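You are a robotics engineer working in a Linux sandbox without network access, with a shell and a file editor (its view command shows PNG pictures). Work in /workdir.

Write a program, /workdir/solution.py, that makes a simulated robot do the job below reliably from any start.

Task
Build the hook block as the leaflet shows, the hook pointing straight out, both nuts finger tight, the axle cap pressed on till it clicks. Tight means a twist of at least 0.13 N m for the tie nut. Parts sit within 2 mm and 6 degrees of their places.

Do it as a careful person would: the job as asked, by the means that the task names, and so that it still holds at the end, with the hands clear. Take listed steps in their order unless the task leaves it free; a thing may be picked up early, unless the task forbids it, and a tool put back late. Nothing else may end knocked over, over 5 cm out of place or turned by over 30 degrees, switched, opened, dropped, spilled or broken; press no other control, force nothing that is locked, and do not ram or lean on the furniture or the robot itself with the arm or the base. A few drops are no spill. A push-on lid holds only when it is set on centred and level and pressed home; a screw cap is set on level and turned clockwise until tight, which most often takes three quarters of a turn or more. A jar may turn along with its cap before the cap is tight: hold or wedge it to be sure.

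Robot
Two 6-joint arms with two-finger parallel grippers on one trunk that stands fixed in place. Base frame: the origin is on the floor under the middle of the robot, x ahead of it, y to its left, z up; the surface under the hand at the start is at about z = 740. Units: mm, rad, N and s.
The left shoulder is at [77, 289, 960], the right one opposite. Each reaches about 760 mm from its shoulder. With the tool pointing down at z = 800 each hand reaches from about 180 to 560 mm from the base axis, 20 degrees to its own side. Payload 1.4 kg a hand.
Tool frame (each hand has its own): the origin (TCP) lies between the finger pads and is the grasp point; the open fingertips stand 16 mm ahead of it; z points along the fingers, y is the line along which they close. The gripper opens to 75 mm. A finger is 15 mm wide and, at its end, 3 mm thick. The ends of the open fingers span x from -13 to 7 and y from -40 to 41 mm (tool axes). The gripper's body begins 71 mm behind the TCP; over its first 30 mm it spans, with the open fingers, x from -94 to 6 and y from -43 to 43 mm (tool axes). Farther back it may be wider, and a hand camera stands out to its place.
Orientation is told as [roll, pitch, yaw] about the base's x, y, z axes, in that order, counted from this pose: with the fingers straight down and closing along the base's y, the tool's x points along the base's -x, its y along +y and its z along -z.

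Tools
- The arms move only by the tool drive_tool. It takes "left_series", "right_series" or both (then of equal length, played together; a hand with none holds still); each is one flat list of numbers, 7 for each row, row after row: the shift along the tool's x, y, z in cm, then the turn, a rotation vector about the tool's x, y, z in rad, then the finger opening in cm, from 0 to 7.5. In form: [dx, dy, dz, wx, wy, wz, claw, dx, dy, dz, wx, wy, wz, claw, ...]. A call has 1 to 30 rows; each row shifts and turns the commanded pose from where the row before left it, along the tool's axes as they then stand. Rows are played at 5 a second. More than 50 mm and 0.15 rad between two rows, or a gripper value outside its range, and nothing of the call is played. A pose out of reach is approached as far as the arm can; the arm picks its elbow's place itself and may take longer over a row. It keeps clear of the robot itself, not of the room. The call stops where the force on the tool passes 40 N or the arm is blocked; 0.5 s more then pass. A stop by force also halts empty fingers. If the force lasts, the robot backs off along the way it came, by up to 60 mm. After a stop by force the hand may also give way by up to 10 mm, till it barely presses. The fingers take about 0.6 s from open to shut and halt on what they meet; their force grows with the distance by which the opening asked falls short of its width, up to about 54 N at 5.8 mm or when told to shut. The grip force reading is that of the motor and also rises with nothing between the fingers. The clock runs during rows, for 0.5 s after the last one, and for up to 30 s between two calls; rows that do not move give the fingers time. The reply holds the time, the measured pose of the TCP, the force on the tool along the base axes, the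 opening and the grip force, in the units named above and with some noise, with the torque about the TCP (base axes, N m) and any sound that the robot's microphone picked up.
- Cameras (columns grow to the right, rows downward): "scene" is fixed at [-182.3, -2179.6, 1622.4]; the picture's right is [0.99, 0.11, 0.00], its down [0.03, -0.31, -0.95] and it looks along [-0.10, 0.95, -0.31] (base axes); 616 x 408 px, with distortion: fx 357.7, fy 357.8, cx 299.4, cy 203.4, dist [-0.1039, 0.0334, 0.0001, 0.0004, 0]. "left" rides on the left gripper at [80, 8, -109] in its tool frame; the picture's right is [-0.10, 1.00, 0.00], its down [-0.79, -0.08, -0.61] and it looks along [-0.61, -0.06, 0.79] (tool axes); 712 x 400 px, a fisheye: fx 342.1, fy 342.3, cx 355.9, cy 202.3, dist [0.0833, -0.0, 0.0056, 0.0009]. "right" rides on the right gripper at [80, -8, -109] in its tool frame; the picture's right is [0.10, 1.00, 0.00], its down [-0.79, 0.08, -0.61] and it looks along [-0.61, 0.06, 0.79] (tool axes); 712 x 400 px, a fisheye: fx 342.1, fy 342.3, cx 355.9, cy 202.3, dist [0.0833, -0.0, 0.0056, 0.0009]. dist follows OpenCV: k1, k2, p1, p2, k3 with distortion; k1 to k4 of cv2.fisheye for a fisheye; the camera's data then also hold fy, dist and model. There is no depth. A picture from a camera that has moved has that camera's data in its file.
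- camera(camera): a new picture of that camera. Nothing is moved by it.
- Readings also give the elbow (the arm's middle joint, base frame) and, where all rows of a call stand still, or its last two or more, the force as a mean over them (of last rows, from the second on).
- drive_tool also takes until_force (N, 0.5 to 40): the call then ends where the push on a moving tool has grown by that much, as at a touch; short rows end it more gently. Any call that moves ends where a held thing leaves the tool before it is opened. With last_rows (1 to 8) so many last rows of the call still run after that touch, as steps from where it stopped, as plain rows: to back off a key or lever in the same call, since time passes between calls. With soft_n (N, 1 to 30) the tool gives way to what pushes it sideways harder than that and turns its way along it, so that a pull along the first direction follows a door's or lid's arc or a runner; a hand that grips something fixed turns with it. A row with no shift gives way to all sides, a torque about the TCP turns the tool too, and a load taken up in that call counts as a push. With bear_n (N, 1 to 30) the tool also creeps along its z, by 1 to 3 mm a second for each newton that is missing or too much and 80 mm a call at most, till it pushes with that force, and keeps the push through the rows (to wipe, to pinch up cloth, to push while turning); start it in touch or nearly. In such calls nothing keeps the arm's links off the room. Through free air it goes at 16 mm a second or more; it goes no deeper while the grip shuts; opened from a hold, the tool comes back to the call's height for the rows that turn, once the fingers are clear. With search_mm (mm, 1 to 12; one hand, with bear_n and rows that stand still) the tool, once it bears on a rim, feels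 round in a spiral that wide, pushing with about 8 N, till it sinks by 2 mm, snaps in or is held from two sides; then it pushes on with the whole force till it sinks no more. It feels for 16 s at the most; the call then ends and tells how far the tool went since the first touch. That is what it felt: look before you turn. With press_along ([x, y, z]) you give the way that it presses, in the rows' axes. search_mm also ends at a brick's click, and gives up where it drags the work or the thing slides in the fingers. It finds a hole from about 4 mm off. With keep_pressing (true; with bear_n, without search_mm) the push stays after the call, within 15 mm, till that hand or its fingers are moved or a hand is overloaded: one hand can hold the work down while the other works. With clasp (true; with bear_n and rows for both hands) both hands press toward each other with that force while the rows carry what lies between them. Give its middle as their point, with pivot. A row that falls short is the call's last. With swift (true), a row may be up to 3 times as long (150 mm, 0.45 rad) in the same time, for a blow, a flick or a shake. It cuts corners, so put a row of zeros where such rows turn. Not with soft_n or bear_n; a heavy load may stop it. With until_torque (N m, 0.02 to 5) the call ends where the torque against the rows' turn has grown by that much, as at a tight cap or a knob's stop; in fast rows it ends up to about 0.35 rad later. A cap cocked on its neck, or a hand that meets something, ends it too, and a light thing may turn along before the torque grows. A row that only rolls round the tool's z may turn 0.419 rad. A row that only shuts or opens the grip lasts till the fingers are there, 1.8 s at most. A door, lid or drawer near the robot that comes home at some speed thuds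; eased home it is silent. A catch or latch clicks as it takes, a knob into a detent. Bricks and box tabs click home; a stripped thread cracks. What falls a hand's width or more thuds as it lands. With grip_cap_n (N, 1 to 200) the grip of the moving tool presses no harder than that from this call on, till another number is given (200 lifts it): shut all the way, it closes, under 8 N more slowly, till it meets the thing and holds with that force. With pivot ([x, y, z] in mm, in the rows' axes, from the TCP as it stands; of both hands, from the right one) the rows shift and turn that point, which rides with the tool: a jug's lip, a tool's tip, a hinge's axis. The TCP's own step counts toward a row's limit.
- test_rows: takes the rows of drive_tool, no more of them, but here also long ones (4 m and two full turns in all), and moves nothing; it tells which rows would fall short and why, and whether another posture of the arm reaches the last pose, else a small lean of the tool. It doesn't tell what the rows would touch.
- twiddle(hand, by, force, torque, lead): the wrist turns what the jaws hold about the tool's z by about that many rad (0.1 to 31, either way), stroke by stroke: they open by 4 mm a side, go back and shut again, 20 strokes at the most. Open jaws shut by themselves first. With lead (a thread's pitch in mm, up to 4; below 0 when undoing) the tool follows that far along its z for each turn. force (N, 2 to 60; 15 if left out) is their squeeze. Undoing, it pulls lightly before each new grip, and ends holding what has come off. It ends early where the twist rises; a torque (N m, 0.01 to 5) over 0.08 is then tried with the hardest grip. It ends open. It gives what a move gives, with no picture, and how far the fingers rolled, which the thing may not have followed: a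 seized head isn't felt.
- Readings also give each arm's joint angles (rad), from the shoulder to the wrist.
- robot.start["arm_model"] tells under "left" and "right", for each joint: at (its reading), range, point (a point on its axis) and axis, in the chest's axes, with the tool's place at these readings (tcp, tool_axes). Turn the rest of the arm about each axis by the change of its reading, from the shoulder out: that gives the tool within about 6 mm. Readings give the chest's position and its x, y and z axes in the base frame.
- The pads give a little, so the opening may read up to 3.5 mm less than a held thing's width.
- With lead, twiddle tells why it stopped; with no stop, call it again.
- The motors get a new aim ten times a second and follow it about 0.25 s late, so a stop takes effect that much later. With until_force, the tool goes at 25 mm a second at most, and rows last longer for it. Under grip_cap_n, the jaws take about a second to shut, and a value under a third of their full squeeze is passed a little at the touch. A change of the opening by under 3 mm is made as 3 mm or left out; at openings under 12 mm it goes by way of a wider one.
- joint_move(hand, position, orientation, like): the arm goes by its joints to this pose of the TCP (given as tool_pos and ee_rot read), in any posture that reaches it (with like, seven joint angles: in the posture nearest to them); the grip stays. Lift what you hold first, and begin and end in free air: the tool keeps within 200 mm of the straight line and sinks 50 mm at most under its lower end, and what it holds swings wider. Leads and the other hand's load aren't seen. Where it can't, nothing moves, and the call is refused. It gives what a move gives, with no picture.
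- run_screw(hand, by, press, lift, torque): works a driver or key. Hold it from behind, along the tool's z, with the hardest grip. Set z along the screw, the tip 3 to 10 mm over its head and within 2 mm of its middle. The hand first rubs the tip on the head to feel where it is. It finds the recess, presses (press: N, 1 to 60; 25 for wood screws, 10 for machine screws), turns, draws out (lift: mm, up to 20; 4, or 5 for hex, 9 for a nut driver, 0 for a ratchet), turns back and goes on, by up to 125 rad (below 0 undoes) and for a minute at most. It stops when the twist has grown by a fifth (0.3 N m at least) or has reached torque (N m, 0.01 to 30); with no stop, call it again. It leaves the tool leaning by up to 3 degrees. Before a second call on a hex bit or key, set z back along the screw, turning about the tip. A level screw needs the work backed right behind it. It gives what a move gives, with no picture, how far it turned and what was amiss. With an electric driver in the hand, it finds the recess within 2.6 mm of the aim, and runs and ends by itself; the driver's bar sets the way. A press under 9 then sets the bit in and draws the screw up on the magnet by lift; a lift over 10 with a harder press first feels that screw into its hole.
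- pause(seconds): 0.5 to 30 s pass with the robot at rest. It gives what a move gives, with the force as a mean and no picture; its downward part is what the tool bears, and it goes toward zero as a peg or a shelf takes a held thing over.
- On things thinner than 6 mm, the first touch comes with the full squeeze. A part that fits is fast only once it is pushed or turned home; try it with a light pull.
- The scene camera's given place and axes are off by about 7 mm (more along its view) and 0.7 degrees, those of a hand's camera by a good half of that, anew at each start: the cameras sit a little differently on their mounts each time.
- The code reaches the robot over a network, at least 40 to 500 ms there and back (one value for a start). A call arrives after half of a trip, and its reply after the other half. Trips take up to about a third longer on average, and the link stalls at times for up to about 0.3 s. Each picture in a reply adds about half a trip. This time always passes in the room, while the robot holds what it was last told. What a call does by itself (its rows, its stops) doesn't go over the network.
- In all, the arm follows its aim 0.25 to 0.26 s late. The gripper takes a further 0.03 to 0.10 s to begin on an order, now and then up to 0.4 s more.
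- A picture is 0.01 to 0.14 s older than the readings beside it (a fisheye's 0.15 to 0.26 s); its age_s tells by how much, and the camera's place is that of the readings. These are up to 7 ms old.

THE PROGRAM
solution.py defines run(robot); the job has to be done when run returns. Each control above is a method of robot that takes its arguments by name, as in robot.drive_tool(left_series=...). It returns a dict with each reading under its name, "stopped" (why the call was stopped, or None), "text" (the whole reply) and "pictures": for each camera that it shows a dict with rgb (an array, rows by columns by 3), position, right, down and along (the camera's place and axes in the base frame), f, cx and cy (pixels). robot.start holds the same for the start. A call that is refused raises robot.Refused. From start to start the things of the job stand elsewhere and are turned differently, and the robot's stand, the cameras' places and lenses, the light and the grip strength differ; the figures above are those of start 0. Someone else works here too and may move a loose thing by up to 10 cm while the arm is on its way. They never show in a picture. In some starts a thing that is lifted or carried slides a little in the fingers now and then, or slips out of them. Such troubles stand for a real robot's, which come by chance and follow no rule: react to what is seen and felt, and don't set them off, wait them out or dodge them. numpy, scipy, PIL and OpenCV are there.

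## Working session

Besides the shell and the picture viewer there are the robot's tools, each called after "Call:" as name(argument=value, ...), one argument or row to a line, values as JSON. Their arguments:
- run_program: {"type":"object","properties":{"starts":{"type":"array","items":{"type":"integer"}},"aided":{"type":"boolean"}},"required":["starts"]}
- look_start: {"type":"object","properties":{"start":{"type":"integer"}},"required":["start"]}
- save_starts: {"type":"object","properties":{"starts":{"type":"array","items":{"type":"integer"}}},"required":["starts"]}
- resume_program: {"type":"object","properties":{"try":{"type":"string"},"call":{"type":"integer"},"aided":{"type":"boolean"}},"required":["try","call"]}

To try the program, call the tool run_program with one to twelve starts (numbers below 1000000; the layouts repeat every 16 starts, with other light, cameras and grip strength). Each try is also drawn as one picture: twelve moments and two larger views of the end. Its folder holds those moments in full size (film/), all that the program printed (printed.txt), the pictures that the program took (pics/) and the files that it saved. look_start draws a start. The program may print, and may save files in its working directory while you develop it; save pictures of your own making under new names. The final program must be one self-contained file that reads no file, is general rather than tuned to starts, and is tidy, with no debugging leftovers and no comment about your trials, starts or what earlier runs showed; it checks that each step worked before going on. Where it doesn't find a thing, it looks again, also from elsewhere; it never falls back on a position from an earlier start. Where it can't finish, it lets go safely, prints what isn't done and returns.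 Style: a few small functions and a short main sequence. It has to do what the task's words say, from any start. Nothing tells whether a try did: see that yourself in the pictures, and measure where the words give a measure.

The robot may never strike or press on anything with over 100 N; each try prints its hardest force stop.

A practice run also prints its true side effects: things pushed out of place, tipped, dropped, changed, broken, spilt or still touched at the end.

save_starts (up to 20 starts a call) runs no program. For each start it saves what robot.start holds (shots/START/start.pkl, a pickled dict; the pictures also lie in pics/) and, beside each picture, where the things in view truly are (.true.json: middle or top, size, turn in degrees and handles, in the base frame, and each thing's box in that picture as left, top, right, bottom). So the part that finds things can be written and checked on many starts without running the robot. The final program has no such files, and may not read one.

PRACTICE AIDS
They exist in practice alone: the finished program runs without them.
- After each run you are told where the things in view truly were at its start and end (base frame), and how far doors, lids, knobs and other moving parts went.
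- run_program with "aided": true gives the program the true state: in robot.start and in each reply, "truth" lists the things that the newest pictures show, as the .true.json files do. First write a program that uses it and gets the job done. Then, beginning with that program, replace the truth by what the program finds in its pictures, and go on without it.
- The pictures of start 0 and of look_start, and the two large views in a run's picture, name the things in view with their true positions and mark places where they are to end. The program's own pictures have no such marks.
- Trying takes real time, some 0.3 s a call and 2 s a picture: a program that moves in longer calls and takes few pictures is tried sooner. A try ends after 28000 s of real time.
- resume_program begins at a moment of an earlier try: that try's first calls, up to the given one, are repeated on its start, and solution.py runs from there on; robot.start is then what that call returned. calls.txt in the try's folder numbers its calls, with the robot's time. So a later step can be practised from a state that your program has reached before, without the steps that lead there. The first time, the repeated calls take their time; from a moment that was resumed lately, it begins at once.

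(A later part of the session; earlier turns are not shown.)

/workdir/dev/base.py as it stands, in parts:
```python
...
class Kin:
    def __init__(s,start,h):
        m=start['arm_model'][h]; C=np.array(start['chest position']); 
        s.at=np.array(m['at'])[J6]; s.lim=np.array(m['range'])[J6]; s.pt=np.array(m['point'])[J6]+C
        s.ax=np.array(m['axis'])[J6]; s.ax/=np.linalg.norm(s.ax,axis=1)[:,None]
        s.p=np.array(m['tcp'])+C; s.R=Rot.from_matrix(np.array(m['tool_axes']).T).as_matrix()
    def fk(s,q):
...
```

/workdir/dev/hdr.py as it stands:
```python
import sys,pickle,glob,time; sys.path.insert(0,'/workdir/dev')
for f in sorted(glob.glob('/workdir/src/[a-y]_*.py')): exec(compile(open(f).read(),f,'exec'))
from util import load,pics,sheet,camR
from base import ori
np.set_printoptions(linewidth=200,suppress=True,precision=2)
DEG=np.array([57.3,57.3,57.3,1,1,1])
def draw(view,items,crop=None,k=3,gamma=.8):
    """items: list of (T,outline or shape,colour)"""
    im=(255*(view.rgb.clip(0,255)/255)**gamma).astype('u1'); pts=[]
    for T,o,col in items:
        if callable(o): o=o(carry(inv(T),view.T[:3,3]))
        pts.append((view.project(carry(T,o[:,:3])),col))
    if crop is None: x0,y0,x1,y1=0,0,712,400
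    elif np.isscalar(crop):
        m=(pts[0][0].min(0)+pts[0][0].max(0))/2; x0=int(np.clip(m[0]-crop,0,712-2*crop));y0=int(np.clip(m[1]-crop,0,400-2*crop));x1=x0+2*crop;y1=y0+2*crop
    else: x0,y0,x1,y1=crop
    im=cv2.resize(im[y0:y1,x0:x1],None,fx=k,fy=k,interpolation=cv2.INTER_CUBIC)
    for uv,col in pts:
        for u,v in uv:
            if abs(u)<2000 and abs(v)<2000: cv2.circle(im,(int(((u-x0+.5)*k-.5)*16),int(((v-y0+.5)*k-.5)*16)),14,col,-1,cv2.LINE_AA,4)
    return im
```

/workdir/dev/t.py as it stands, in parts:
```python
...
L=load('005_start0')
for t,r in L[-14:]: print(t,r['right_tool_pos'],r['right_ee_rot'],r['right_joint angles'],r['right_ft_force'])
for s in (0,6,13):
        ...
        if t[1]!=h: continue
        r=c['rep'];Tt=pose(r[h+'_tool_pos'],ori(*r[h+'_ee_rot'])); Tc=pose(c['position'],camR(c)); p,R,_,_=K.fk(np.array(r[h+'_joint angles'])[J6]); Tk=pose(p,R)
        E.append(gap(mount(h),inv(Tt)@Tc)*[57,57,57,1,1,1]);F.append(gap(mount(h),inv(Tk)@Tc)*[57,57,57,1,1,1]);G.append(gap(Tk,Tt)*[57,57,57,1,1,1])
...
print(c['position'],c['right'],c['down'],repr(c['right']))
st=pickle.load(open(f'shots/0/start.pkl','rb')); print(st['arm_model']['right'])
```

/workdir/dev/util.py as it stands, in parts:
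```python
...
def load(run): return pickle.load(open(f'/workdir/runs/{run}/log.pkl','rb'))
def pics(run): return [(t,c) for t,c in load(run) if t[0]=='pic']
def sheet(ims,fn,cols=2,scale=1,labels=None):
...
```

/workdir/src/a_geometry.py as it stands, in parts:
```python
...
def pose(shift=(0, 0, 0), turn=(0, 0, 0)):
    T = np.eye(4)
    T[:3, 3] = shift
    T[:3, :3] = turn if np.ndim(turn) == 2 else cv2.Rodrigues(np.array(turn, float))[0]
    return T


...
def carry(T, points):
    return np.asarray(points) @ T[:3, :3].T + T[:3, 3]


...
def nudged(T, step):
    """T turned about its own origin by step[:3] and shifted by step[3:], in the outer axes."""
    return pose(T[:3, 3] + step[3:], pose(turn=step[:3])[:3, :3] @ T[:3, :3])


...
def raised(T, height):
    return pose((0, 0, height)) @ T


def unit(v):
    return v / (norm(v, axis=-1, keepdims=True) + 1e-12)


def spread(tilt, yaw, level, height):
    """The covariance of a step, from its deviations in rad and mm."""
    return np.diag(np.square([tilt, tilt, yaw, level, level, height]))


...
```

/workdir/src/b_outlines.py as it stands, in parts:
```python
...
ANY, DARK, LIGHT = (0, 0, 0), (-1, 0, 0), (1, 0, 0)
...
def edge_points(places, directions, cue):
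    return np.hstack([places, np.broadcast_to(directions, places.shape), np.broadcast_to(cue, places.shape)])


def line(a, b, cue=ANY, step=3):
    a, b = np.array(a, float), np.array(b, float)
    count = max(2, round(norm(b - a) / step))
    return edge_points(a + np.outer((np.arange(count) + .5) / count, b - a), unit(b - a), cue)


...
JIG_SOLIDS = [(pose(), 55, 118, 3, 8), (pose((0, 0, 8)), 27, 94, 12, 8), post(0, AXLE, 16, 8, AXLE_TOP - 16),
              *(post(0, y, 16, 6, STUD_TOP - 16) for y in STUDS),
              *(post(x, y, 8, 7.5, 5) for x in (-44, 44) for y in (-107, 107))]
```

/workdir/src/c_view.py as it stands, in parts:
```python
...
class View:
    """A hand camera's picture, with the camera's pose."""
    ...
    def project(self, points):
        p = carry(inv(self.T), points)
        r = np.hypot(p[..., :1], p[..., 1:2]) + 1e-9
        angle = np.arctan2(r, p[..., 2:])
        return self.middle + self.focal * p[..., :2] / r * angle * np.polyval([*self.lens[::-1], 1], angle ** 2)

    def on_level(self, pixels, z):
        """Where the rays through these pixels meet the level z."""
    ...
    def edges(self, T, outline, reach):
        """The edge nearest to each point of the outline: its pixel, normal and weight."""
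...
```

View /workdir/tmp/a.png

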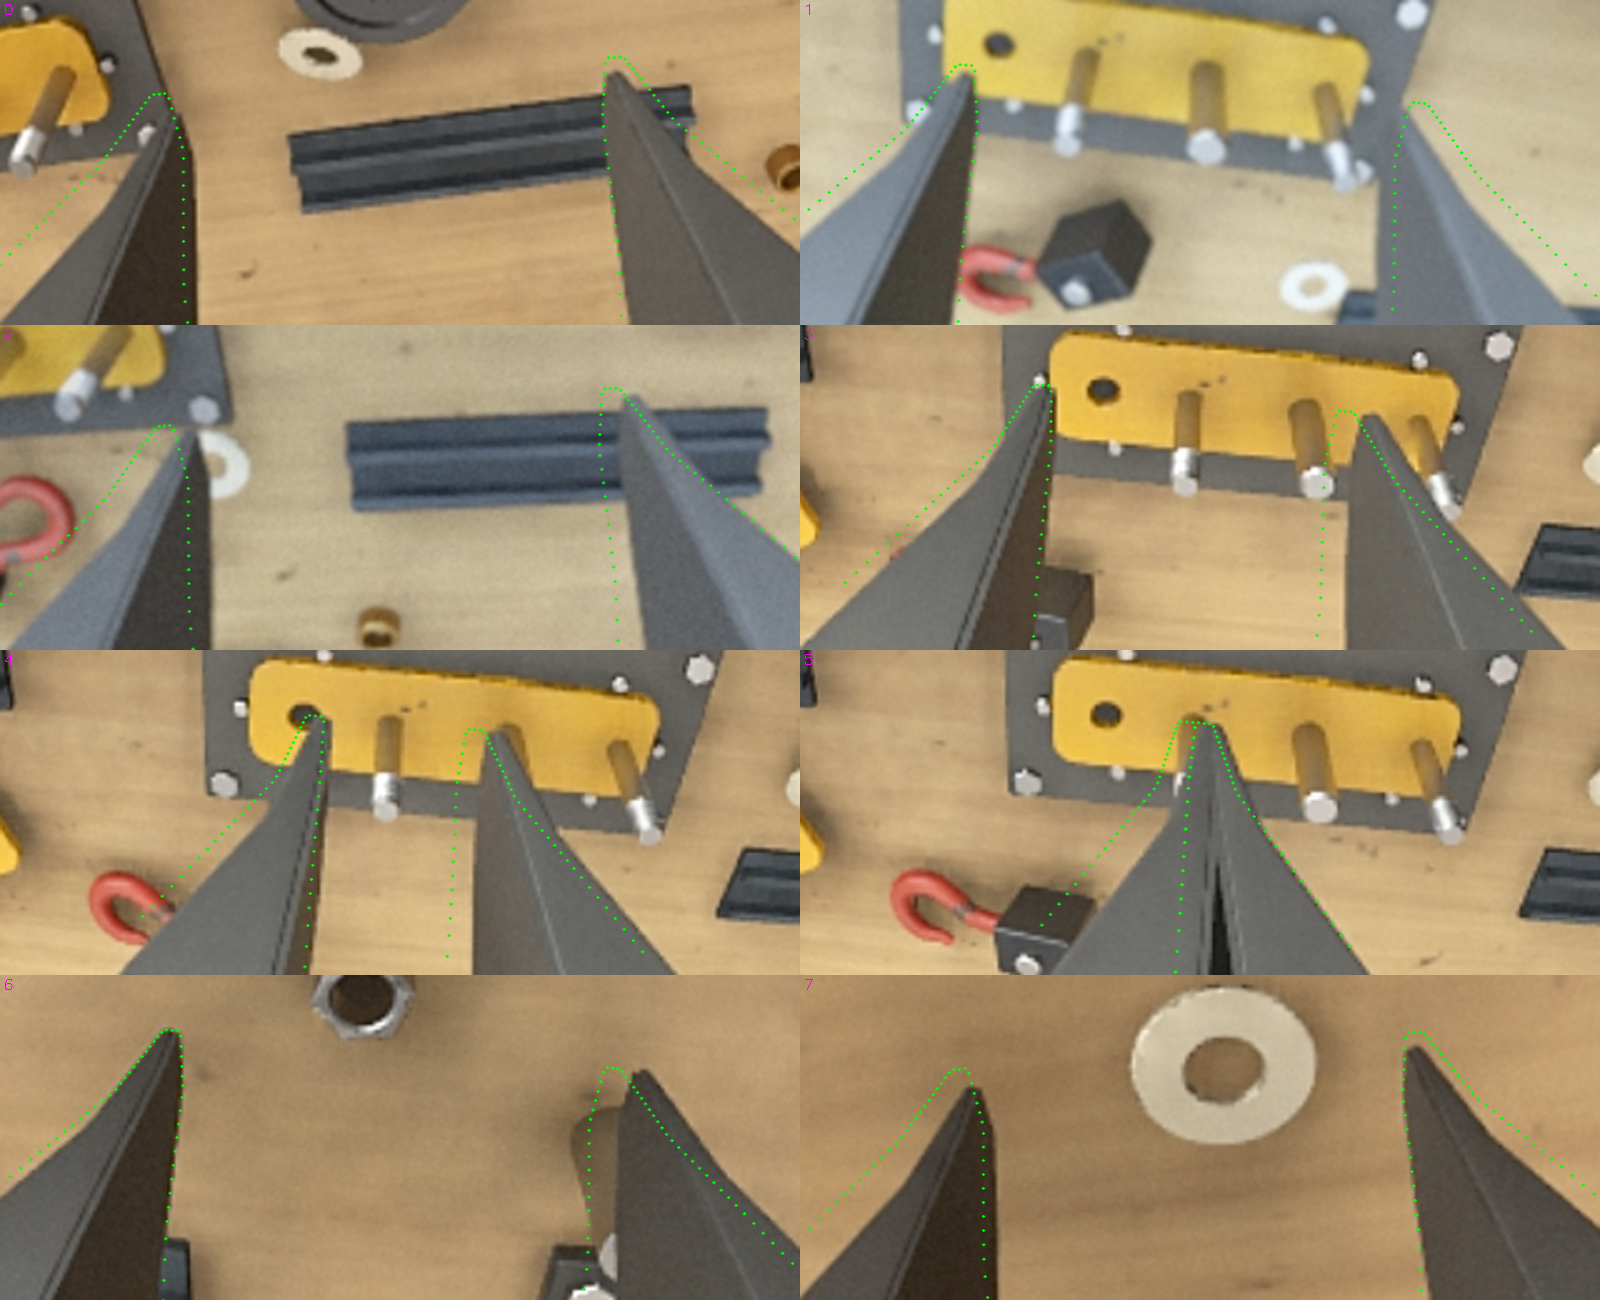

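```bash
cd /workdir; cat > dev/fingers.py <<'EOF'
exec(open('/workdir/dev/hdr.py').read())
from scipy.optimize import least_squares
DOWN=pose(turn=np.diag([-1.,1,-1]))
def mount(h):
    return pose((80,8 if h=='left' else -8,-109),Rotation.from_euler('xyz',[-37.7,0,95.6 if h=='left' else 84.4],degrees=True).as_matrix())
V=pickle.load(open('tmp/fingV.pkl','rb'))
g=np.array([6,16, -5,15, -25,-4, -45,-24,   2.2, 5.5,-4, 13,-22, 22,-38.,0,0])
def fing(g,w):
    out=[]
    for s in(-1,1):
        y=w/2+g[15]
        P=[(g[6],y,g[7]),(g[4],y,g[5]),(g[2],y,g[3]),(g[0],y,16),(g[0],y+g[8],16),(6.5,y+g[9],g[10]),(6.5,y+g[11],g[12]),(6.5,y+g[13],g[14])]
        P=np.array(P)*[1,s,1]
        if s>0: P=P[::-1]
        for k,(a,b) in enumerate(zip(P,P[1:])):
            n=[10,10,6,3,12,10,8][k if s<0 else 6-k]
            out.append(edge_points(a+np.outer((np.arange(n)+.5)/n,b-a),unit(b-a),DARK))
    return np.vstack(out)
views=[View(c,DOWN@mount(k[1])) for k,c,w in V]
# hand-picked start values
pick={'right':([(271.2,151.3),(265.3,151.3),(233.2,192),(189.5,227),(272.5,166.2),(262.8,259.5)],[(453.7,167.8),(458.7,167.8),(490.3,210.3),(529.5,248.7),(447,183.7),(446.2,259.5)]),
      'left':([(272,174.5),(266.5,174.5),(241.5,213.7),(198.7,259.5),(277,192.8),(279,259.5)],[(442.5,158.2),(447.8,158.2),(475.3,193.7),(529.5,239.5),(440.8,174.5),(452,259.5)])}
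for h in pick:
    v=View(V[0][1],DOWN@mount(h))
    r=least_squares(lambda t:(v.project(carry(DOWN,np.array([[6,-37.5,16],[6,37.5,16]])+t))-[pick[h][0][0],pick[h][1][0]]).ravel(),np.zeros(3)); print(h,r.x,r.fun)
    for s,pts in zip((-1,1),pick[h]):
        e=mount(h)[:3,3]-r.x; d=carry(inv(DOWN),v.on_level(pts,0))-mount(h)[:3,3]
        print('  outer',[(e+d[k]*(6.5-e[0])/d[k][0]-[0,s*37.5,0]) for k in(1,2,3)],'inner',[(e+d[k]*(s*37.5-e[1])/d[k][1]) for k in(4,5)])
EOF
time python3 dev/fingers.py
```

```text
right [ 4.88  2.12 -6.27] [-0.03  0.4   0.04 -0.41]
  outer [array([ 6.5 , -2.2 , 15.14]), array([  6.5 ,  -7.11, -13.09]), array([  6.5 , -15.52, -31.76])] inner [array([ -1.61, -37.5 ,  17.19]), array([-27.8 , -37.5 , -11.09])]
  outer [array([ 6.5 ,  1.86, 15.23]), array([  6.5 ,   7.05, -12.1 ]), array([  6.5 ,  15.22, -30.82])] inner [array([-3.69, 37.5 , 18.02]), array([-24.68,  37.5 ,  -7.19])]
left [-3.06  0.52  0.81] [-0.1  -1.05  0.07  1.02]
  outer [array([ 6.5 , -2.12, 14.74]), array([  6.5 ,  -6.5 , -11.86]), array([  6.5 , -16.19, -35.26])] inner [array([ -4.31, -37.5 ,  15.5 ]), array([-24.59, -37.5 ,  -7.16])]
  outer [array([ 6.5 ,  2.22, 15.73]), array([  6.5 ,   6.91, -10.69]), array([  6.5 ,  18.04, -36.67])] inner [array([-3.1 , 37.5 , 17.83]), array([-25.07,  37.5 , -13.69])]
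real	0m0.821s
user	0m0.617s
sys	0m0.306s
```

```bash
cd /workdir; python3 - <<'EOF'
s=open('dev/fingers.py').read()
s=s[:s.index('# hand-picked')].replace("g=np.array([6,16, -5,15, -25,-4, -45,-24,   2.2, 5.5,-4, 13,-22, 22,-38.,0,0])","g=np.array([6,16, -4.5,16, -22,-4, -40,-24,   2.1, 6.9,-12, 15.5,-32, 22,-46.,0,0])")
s+='''
keys=sorted({k for k,_,_ in V}); D={k:DOWN for k in keys}
doubt=spread(.005,.005,5,6)
for it in range(6):
    data=[]
    for k in keys:
        idx=[i for i,v in enumerate(V) if v[0]==k]
        i=idx[-1]
        if it in(0,3):
            best=max([views[i].fit(lambda e:fing(g,V[i][2]),DOWN,doubt,search=30,start=raised(DOWN,dz),reaches=(6,4,3,2)) for dz in(-12,-6,0,6,12)],key=lambda r:r[1]); D[k]=best[0]; print(round(best[1],2),end=' ')
        for i in idx: data.append((keys.index(k),i,*views[i].edges(D[k],fing(g,V[i][2]),[5,4,3,2,2,1.5][it])))
    free=[0,2,3,4,6,8,9,10,11,13,15]
    x0=np.concatenate([g[free]]+[gap(DOWN,D[k]) for k in keys]); sc=np.r_[np.ones(len(free)),np.tile([.005]*3+[1]*3,len(keys))]
    def f(x):
        gg=g.copy(); gg[free]=x[:len(free)]; st=x[len(free):].reshape(-1,6); O={}
        r=[]
        for ki,i,found,inward,w in data:
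            wd=V[i][2]
            if wd not in O: O[wd]=fing(gg,wd)[:,:3]
            m=((views[i].project(carry(nudged(DOWN,st[ki]),O[wd]))-found)*inward).sum(1)
            r.append(w*m/np.sqrt(np.sqrt(1+(m/.3)**2)))
        return np.r_[np.concatenate(r),(st/[.007,.007,.007,4,4,4]).ravel()*.4]
    r=least_squares(f,x0,x_scale=sc,max_nfev=6); g[free]=r.x[:len(free)]; st=r.x[len(free):].reshape(-1,6)
    for k,s in zip(keys,st): D[k]=nudged(DOWN,s)
    print(g,np.median(abs(r.fun)),st.mean(0)*DEG,st.std(0)*DEG)
print((st*DEG)[:8])
pickle.dump((g,D),open('tmp/fing.pkl','wb'))
sheet([draw(views[i],[(D[V[i][0]],fing(g,V[i][2]),(0,255,0))],(200,130,520,260),2.2) for i in (0,5,12,33,34,35,38,46)],'tmp/a.png',2)
'''
open('dev/fingers.py','w').write(s)
EOF
time python3 dev/fingers.py
```

```text
0.63 0.65 0.69 0.56 0.59 0.56 0.63 0.57 0.61 0.5 0.55 0.46 0.54 0.64 0.6 0.61 0.5 0.54 0.45 0.57 0.58 0.64 0.54 0.57 0.5 0.56 0.54 0.59 0.54 0.56 0.57 0.59 [  4.55  16.    -6.78  16.48 -23.25  -4.   -34.94 -24.     2.73   6.4  -13.71  13.88 -32.    19.62 -46.     0.3    0.  ] 0.15167767723021194 [-0.09 -0.09 -0.11 -1.1   0.3  -0.42] [0.25 0.22 0.23 3.58 2.39 2.95]
[  4.21  16.    -7.21  16.11 -23.39  -4.   -35.93 -24.     2.82   6.28 -14.37  13.56 -32.    19.39 -46.     0.44   0.  ] 0.136674059799859 [-0.1  -0.07 -0.12 -1.05  0.3  -1.12] [0.28 0.22 0.2  3.6  2.39 2.99]
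[  4.18  16.    -7.27  16.05 -23.41  -4.   -35.96 -24.     2.84   6.3  -14.43  13.55 -32.    19.37 -46.     0.53   0.  ] 0.1312892339107179 [-0.1  -0.07 -0.11 -0.87  0.29 -1.44] [0.27 0.21 0.2  3.61 2.4  2.99]
0.87 0.8 0.9 0.78 0.84 0.73 0.77 0.77 0.84 0.72 0.77 0.59 0.74 0.85 0.75 0.85 0.68 0.77 0.61 0.8 0.69 0.87 0.71 0.81 0.71 0.74 0.74 0.83 0.73 0.72 0.77 0.82 [  4.18  16.    -7.25  16.04 -23.4   -4.   -35.94 -24.     2.85   6.31 -14.41  13.58 -32.    19.4  -46.     0.52   0.  ] 0.12694877985444186 [-0.1  -0.07 -0.11 -0.87  0.29 -1.39] [0.27 0.2  0.19 3.61 2.4  2.99]
[  4.24  16.    -7.2   16.03 -23.34  -4.   -35.88 -24.     2.85   6.34 -14.34  13.64 -32.    19.46 -46.     0.54   0.  ] 0.12404812508071494 [-0.09 -0.07 -0.1  -0.78  0.29 -1.46] [0.27 0.2  0.2  3.61 2.41 2.99]
[  4.28  16.    -7.15  16.02 -23.3   -4.   -35.84 -24.     2.86   6.37 -14.3   13.69 -32.    19.51 -46.     0.55   0.  ] 0.11945546878494542 [-0.1  -0.07 -0.1  -0.71  0.29 -1.5 ] [0.26 0.2  0.19 3.62 2.41 2.99]
[[-0.62 -0.    0.19  2.69  0.41 -3.04]
 [ 0.18 -0.11  0.1  -5.07  2.16  3.67]
 [-0.45 -0.05 -0.08 -3.63 -0.18 -5.06]
 [ 0.04  0.1   0.09 -5.24  1.01 -3.07]
 [ 0.1  -0.12 -0.38 -2.76 -3.04 -0.17]
 [-0.17 -0.15 -0.19  4.25 -1.03 -6.02]
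 [-0.02 -0.39 -0.24 -0.6   2.64  0.21]
 [ 0.08 -0.21 -0.3   3.8   3.67  0.81]]
real	0m38.062s
user	0m45.122s
sys	0m0.531s
```

View /workdir/tmp/a.png

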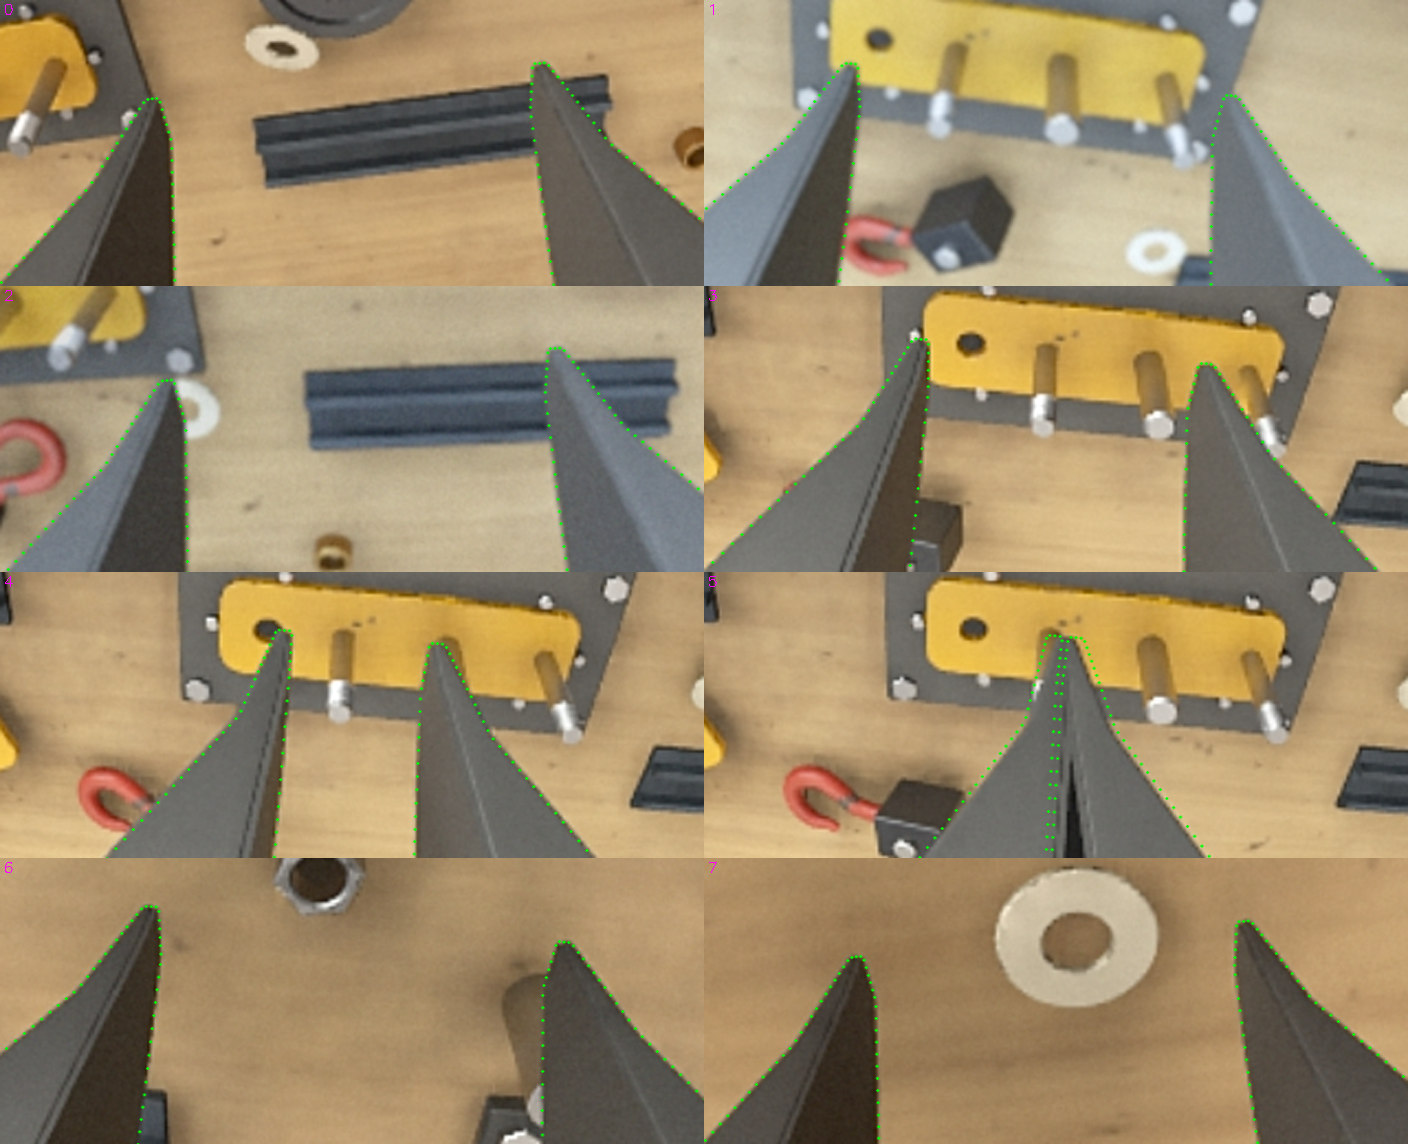

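```bash
cd /workdir
cat >> src/b_outlines.py <<'EOF'
def finger_outline(opening):
    """Both fingers as the hand's camera sees them, in the tool's frame."""
    corners = np.array([(-35.8, .55, -24), (-23.3, .55, -4), (-7.15, .55, 16), (4.3, .55, 16), (4.3, 3.4, 16),
                        (6.5, 6.9, -14.3), (6.5, 14.2, -32), (6.5, 20, -46)]) + (0, opening / 2, 0)
    return np.vstack([line(a, b, DARK, 1.5) for side in (corners[::-1], corners * (1, -1, 1))
                      for a, b in zip(side, side[1:])])


def finger_slices():
    """Points that span one finger, from its inner face outwards, and the gripper's body behind it."""
    levels = [(16, -7.2, 3.4), (-4, -23.3, 5.7), (-14, -29.6, 6.9), (-32, -41, 14.2), (-46, -80, 21), (-56, -90, 27)]
    return np.array([[(x, y, z) for x in (back, 6.5) for y in (0, thick)] for z, back, thick in levels])


EOF
cat > src/d_arm.py <<'EOF'
# ---------------------------------------------------------------- arms

DOWN = pose(turn=np.diag([-1., 1, -1]))
JOINTS = [0, 1, 3, 4, 5, 6]
TIP = 16.0
OPEN = 75.0


def camera_reading(picture):
    axes = np.array([picture['right'], picture['down'], picture['along']]).T
    return pose(picture['position'], Rotation.from_matrix(axes).as_matrix())


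class Arm:
    """An arm and its camera. Its readings are off; a Kalman filter learns by how much from views of the jig.

    The filter's state: a step of the base (6), a step of the flange (6), the joints' offsets (6),
    their give under weight (6) and their play at the moment (6).
    """
    PLAY = .0025

    def __init__(self, robot, side):
        self.robot, self.side, self.sign = robot, side, 1 if side == 'left' else -1
        model, chest = robot.start['arm_model'][side], np.array(robot.start['chest position'])
        self.zero, self.range = np.array(model['at'])[JOINTS], np.array(model['range'])[JOINTS]
        self.axes, self.points = unit(np.array(model['axis'])[JOINTS]), np.array(model['point'])[JOINTS] + chest
        self.flange = pose(model['tcp'] + chest, Rotation.from_matrix(np.transpose(model['tool_axes'])).as_matrix())
        self.mount = pose((80, 8 * self.sign, -109),
                          Rotation.from_euler('xyz', [-37.7, 0, 90 + 5.6 * self.sign], degrees=True).as_matrix())
        self.base = pose((0, 0, -740))
        self.state = np.zeros(30)
        self.doubt = np.diag(np.square([.003, .003, .06, 25, 25, 4] + [.006] * 3 + [1] * 3 + [.025] * 6
                                       + [0, .02, .02, .02, .02, 0] + [self.PLAY] * 6))
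        self.opening = OPEN
        self.take(robot.start)
        self.q_seen = self.q

    def take(self, reply):
        """Keeps the readings of a reply."""
        self.reply = reply
        turn = Rotation.from_euler('xyz', reply[self.side + '_ee_rot']).as_matrix()
        self.reading = pose(reply[self.side + '_tool_pos'], turn) @ DOWN
        self.q = np.array(reply[self.side + '_joint angles'])[JOINTS]
        self.width = reply[self.side + '_gripper_width']

    def chain(self, q):
        """The tool's pose as it would be read at these joint angles, and how it moves with each joint."""
        turns = Rotation.from_rotvec(((q - self.zero)[..., None] * self.axes).reshape(-1, 3)).as_matrix()
        links = np.tile(np.eye(4), q.shape + (1, 1))
        links[..., :3, :3] = turns.reshape(q.shape + (3, 3))
        links[..., :3, 3] = self.points - np.einsum('...jab,jb->...ja', links[..., :3, :3], self.points)
        for j in range(1, 6):
            links[..., j, :, :] = links[..., j - 1, :, :] @ links[..., j, :, :]
        T = links[..., 5, :, :] @ self.flange
        axes = np.einsum('...jab,jb->...ja', links[..., :3, :3], self.axes)
        points = np.einsum('...jab,jb->...ja', links[..., :3, :3], self.points) + links[..., :3, 3]
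        return T, np.concatenate([axes, np.cross(axes, T[..., None, :3, 3] - points)], -1)

    def true_pose(self, q, state=None):
        s = self.state if state is None else state
        T, motion = self.chain(q)
        weight = T[..., None, :3, :3] @ (-40, 0, -110)
        lever = (motion[..., 3:] + np.cross(motion[..., :3], weight))[..., 2] / 400
        fading = np.exp(-norm(q - self.q_seen, axis=-1, keepdims=True))
        true = self.chain(q + s[12:18] + s[18:24] * lever + s[24:] * fading)[0]
        return nudged(self.base, s[:6]) @ true @ pose(s[9:12], s[6:9])

    def tool(self, q=None, reading=None):
        """Where the tool truly is."""
        q, reading = (self.q, self.reading) if q is None else (q, reading)
        return self.true_pose(q) @ inv(self.chain(q)[0]) @ reading

    def solve(self, goals):
        """Joint angles for each of these tool poses, and whether they reach it."""
        goals = np.asarray(goals)
        away = carry(inv(self.base), goals[..., :3, 3]) - self.points[0]
        q = np.arctan2(away[..., 1:2], away[..., :1]) * (1, 0, 0, 0, 0, 0) + (0, .6, 1.5, 1, 1.57, 0)
        scale = np.repeat([1, 1 / 200], 3)
        for _ in range(25):
            T = self.true_pose(q)
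            turns = Rotation.from_matrix((goals @ inv(T))[..., :3, :3].reshape(-1, 3, 3)).as_rotvec()
            miss = np.concatenate([turns.reshape(away.shape), (goals - T)[..., :3, 3]], -1)
            if abs(miss * scale).max() < 1e-4:
                break
            motion = self.chain(q)[1] * scale
            miss = (miss.reshape(-1, 3) @ self.base[:3, :3]).reshape(q.shape) * scale
            step = np.linalg.solve(motion @ motion.swapaxes(-1, -2) + 1e-3 * np.eye(6), motion @ miss[..., None])[..., 0]
            q = np.clip(q + step / np.maximum(1, 2 * abs(step).max(-1, keepdims=True)), *(self.range + (.03, -.03)).T)
        return q, norm(self.true_pose(q) - goals, axis=(-1, -2)) < .3

    def learn(self, view, q, solids):
        """Fits the jig in a view taken at q; corrects the view and the filter. Returns how well it matched."""
        fading = np.r_[np.ones(24), np.full(6, np.exp(-norm(q - self.q_seen) - .05))]
        self.state, self.q_seen = self.state * fading, q
        self.doubt = self.doubt * np.outer(fading, fading) + np.diag((1 - fading ** 2) * self.PLAY ** 2)
        before = self.true_pose(q)
        effect = np.array([gap(np.eye(4), before @ inv(self.true_pose(q, self.state + step)))
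                           for step in np.eye(30) * 1e-5]).T * 1e5
        doubt = effect @ self.doubt @ effect.T + spread(3e-4, 3e-4, .1, .1)
        search = int(np.clip(4 * np.sqrt(doubt[3, 3] + doubt[4, 4]), 8, 40))
        reaches = (12, 8, 6, 4, 3, 2, 1.5, 1.5) if search > 15 else (5, 4, 3, 2, 1.5, 1.5)
        T, match, told = view.fit(jig_outline, np.eye(4), doubt, solids, search, reaches=reaches)
        if match > .35:
            gain = self.doubt @ effect.T
            self.state = self.state + gain @ np.linalg.solve(doubt, gap(np.eye(4), T))
            self.doubt = self.doubt - gain @ told @ inv(np.eye(6) + doubt @ told) @ gain.T
            view.T = inv(T) @ view.T
        return match

    def find_fingers(self, pictures):
        """Learns from the fingers' outlines where the camera sits on the hand."""
        shifts = []
        for picture in pictures:
            view = View(picture, DOWN @ self.mount)
            fits = [view.fit(lambda eye: finger_outline(OPEN), DOWN, spread(.004, .004, 6, 6), search=30,
                             start=raised(DOWN, z), reaches=(6, 4, 3, 2, 1.5)) for z in (-10, -3, 3, 10)]
            shifts.append(max(fits, key=lambda fit: fit[1])[:2])
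        shifts = [gap(DOWN, T) for T, match in shifts if match > .9 * max(match for _, match in shifts)]
        self.mount = inv(nudged(DOWN, np.mean(shifts, axis=0))) @ DOWN @ self.mount

    def view(self, picture, tool, width):
        """A picture as a view, with the hand's own pixels marked."""
        view = View(picture, tool @ self.mount)
        slices = finger_slices() + (0, width / 2, 0)
        pieces = [np.vstack(pair) * (1, side, 1) for pair in zip(slices, slices[1:]) for side in (1, -1)]
        pieces.append([(x, y, z) for x in (-90, 7) for y in (-50, 0, 50) for z in (-50, -75)])
        for piece in pieces:
            cv2.fillConvexPoly(view.free, cv2.convexHull(view.project(carry(tool, piece)).round().astype(np.int32)), 0)
        view.free = cv2.erode(view.free, np.ones((7, 7), np.uint8), borderValue=0)
        return view


EOF
cat > dev/t_cal.py <<'EOF'
exec(open('/workdir/dev/hdr.py').read())
class R: pass
use_cam=int(sys.argv[1]); ims=[]
for s in (0,6,13):
  for h in('right','left'):
    r=R(); r.start=pickle.load(open(f'shots/{s}/start.pkl','rb')); a=Arm(r,h); nominal=a.mount.copy()
    P=[c for t,c in pics(f'005_start{s}') if t[1]==h and t[2]=='jig']
    J=np.array([t['centre'] for t in P[0]['truth'] if t['name']=='studded cheek'][0]); a.base=pose((-J[0]+5,-J[1]-5,-740))
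    t0=time.time(); a.find_fingers(P[:22:5]); t1=time.time(); E=[];M=[]
    P=[P[i] for i in np.random.default_rng(0).permutation(len(P))]
    for i,c in enumerate(P):
        a.take(c['rep'])
        if use_cam: a.reading=camera_reading(c)@inv(nominal)
        T=a.tool(); v=a.view(c,T,75); m=a.learn(v,a.q,JIG_SOLIDS); M.append(m)
        # error at the jig, as seen from the camera
        E.append(gap(np.eye(4),T@a.mount@inv(v.T))*DEG)
        if i in(0,9) and h=='right': 
            v.rgb[v.free==0]*=.6; ims.append(draw(v,[(np.eye(4),jig_outline,(0,255,0))],(150,20,560,250),2))
    E=np.array(E); print(s,h,'mount',gap(nominal,a.mount)*DEG,'t',round(t1-t0,1),round((time.time()-t1)/22,2),'match',np.round(np.sort(M)[[0,1,2,11,-1]],2),'innov rms',np.sqrt((E[5:]**2).mean(0)))
    print('     base',a.state[:6]*DEG,'flange',a.state[6:12]*DEG,'off',a.state[12:18]*57,'sag',a.state[19:23]*57)
sheet(ims,'tmp/a.png',2)
EOF
python3 dev/t_cal.py 0; python3 dev/t_cal.py 1 | grep innov
```

```text
0 right mount [ 0.08  0.06 -0.04 -5.3  -2.12  3.74] t 0.3 0.04 match [0.77 0.78 0.8  0.84 0.87] innov rms [0.17 0.11 0.11 0.85 1.05 0.55]
     base [-0.04 -0.45  0.33  7.65  3.39 -1.61] flange [-0.06 -0.21  0.01  0.46 -0.05 -0.25] off [ 0.01 -0.03  0.63  0.7   0.54  0.14] sag [-0.17 -0.29 -1.18 -0.39]
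0 left mount [-0.42  0.02  0.2   2.68 -0.97 -3.23] t 0.3 0.04 match [0.74 0.76 0.76 0.82 0.84] innov rms [0.19 0.09 0.11 1.08 1.48 1.01]
     base [ 0.09 -0.43 -0.17 -2.57  4.09 -1.96] flange [ 0.06 -0.33  0.04  0.34  0.13  0.09] off [ 0.26  0.12 -0.11 -0.68  2.58 -0.88] sag [-0.29 -0.47 -0.19 -0.68]
6 right mount [-0.08  0.11  0.02  3.81 -0.64  2.15] t 0.3 0.04 match [0.71 0.73 0.74 0.78 0.85] innov rms [0.24 0.14 0.11 1.11 1.9  0.7 ]
     base [-0.15 -0.38  0.31  3.    2.74 -3.25] flange [ 0.01 -0.3   0.05  0.01 -0.1  -0.75] off [-0.15 -0.92  0.73 -0.03  0.41  0.68] sag [-0.69 -0.42 -2.   -1.51]
6 left mount [ 0.06  0.04 -0.03  2.44 -3.27 -3.43] t 0.3 0.04 match [0.67 0.68 0.69 0.73 0.79] innov rms [0.35 0.23 0.21 1.57 2.99 2.14]
     base [ 0.25 -0.57  0.03  7.28 13.31 -7.06] flange [ 0.16 -0.31 -0.01  0.55 -0.57 -1.03] off [-0.66  0.47 -0.59  1.08 -2.11  0.7 ] sag [-0.34 -0.6  -2.87 -2.22]
13 right mount [ 0.12 -0.02 -0.06 -3.88 -2.28 -1.28] t 0.3 0.04 match [0.09 0.1  0.17 0.71 0.76] innov rms [0.09 0.2  0.12 1.7  1.1  0.64]
     base [ -0.07  -0.07  -0.36 -29.87   2.28  -1.98] flange [ 0.02 -0.28  0.09  0.54 -0.   -1.17] off [ 0.33 -0.96 -0.67 -5.91  0.02  1.58] sag [-1.05 -0.09 -1.1  -0.7 ]
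13 left mount [ 0.13  0.09 -0.1  -1.55 -0.42  0.46] t 0.3 0.04 match [0.62 0.64 0.7  0.72 0.79] innov rms [0.19 0.16 0.12 1.45 1.37 1.48]
     base [ 0.06 -0.44 -0.82  6.12  3.6  -4.12] flange [-0.06 -0.17 -0.    0.28  0.55 -0.03] off [-0.12 -0.29  0.18  1.87  2.59 -0.77] sag [-0.41 -0.59 -0.81 -0.49]
0 right mount [ 0.08  0.06 -0.04 -5.3  -2.12  3.74] t 0.4 0.04 match [0.77 0.78 0.8  0.84 0.87] innov rms [0.17 0.08 0.1  0.55 1.08 0.5 ]
0 left mount [-0.42  0.02  0.2   2.68 -0.97 -3.23] t 0.3 0.04 match [0.74 0.75 0.76 0.81 0.84] innov rms [0.19 0.09 0.08 0.8  1.41 0.9 ]
6 right mount [-0.08  0.11  0.02  3.81 -0.64  2.15] t 0.3 0.04 match [0.71 0.73 0.74 0.78 0.87] innov rms [0.26 0.14 0.13 1.16 2.01 0.66]
6 left mount [ 0.06  0.04 -0.03  2.44 -3.27 -3.43] t 0.3 0.04 match [0.66 0.67 0.67 0.73 0.78] innov rms [0.37 0.25 0.23 1.59 3.17 2.25]
13 right mount [ 0.12 -0.02 -0.06 -3.88 -2.28 -1.28] t 0.3 0.04 match [0.06 0.1  0.18 0.72 0.77] innov rms [0.08 0.2  0.11 1.64 1.01 0.69]
13 left mount [ 0.13  0.09 -0.1  -1.55 -0.42  0.46] t 0.3 0.04 match [0.62 0.64 0.7  0.73 0.79] innov rms [0.18 0.15 0.09 1.18 1.21 1.38]
```

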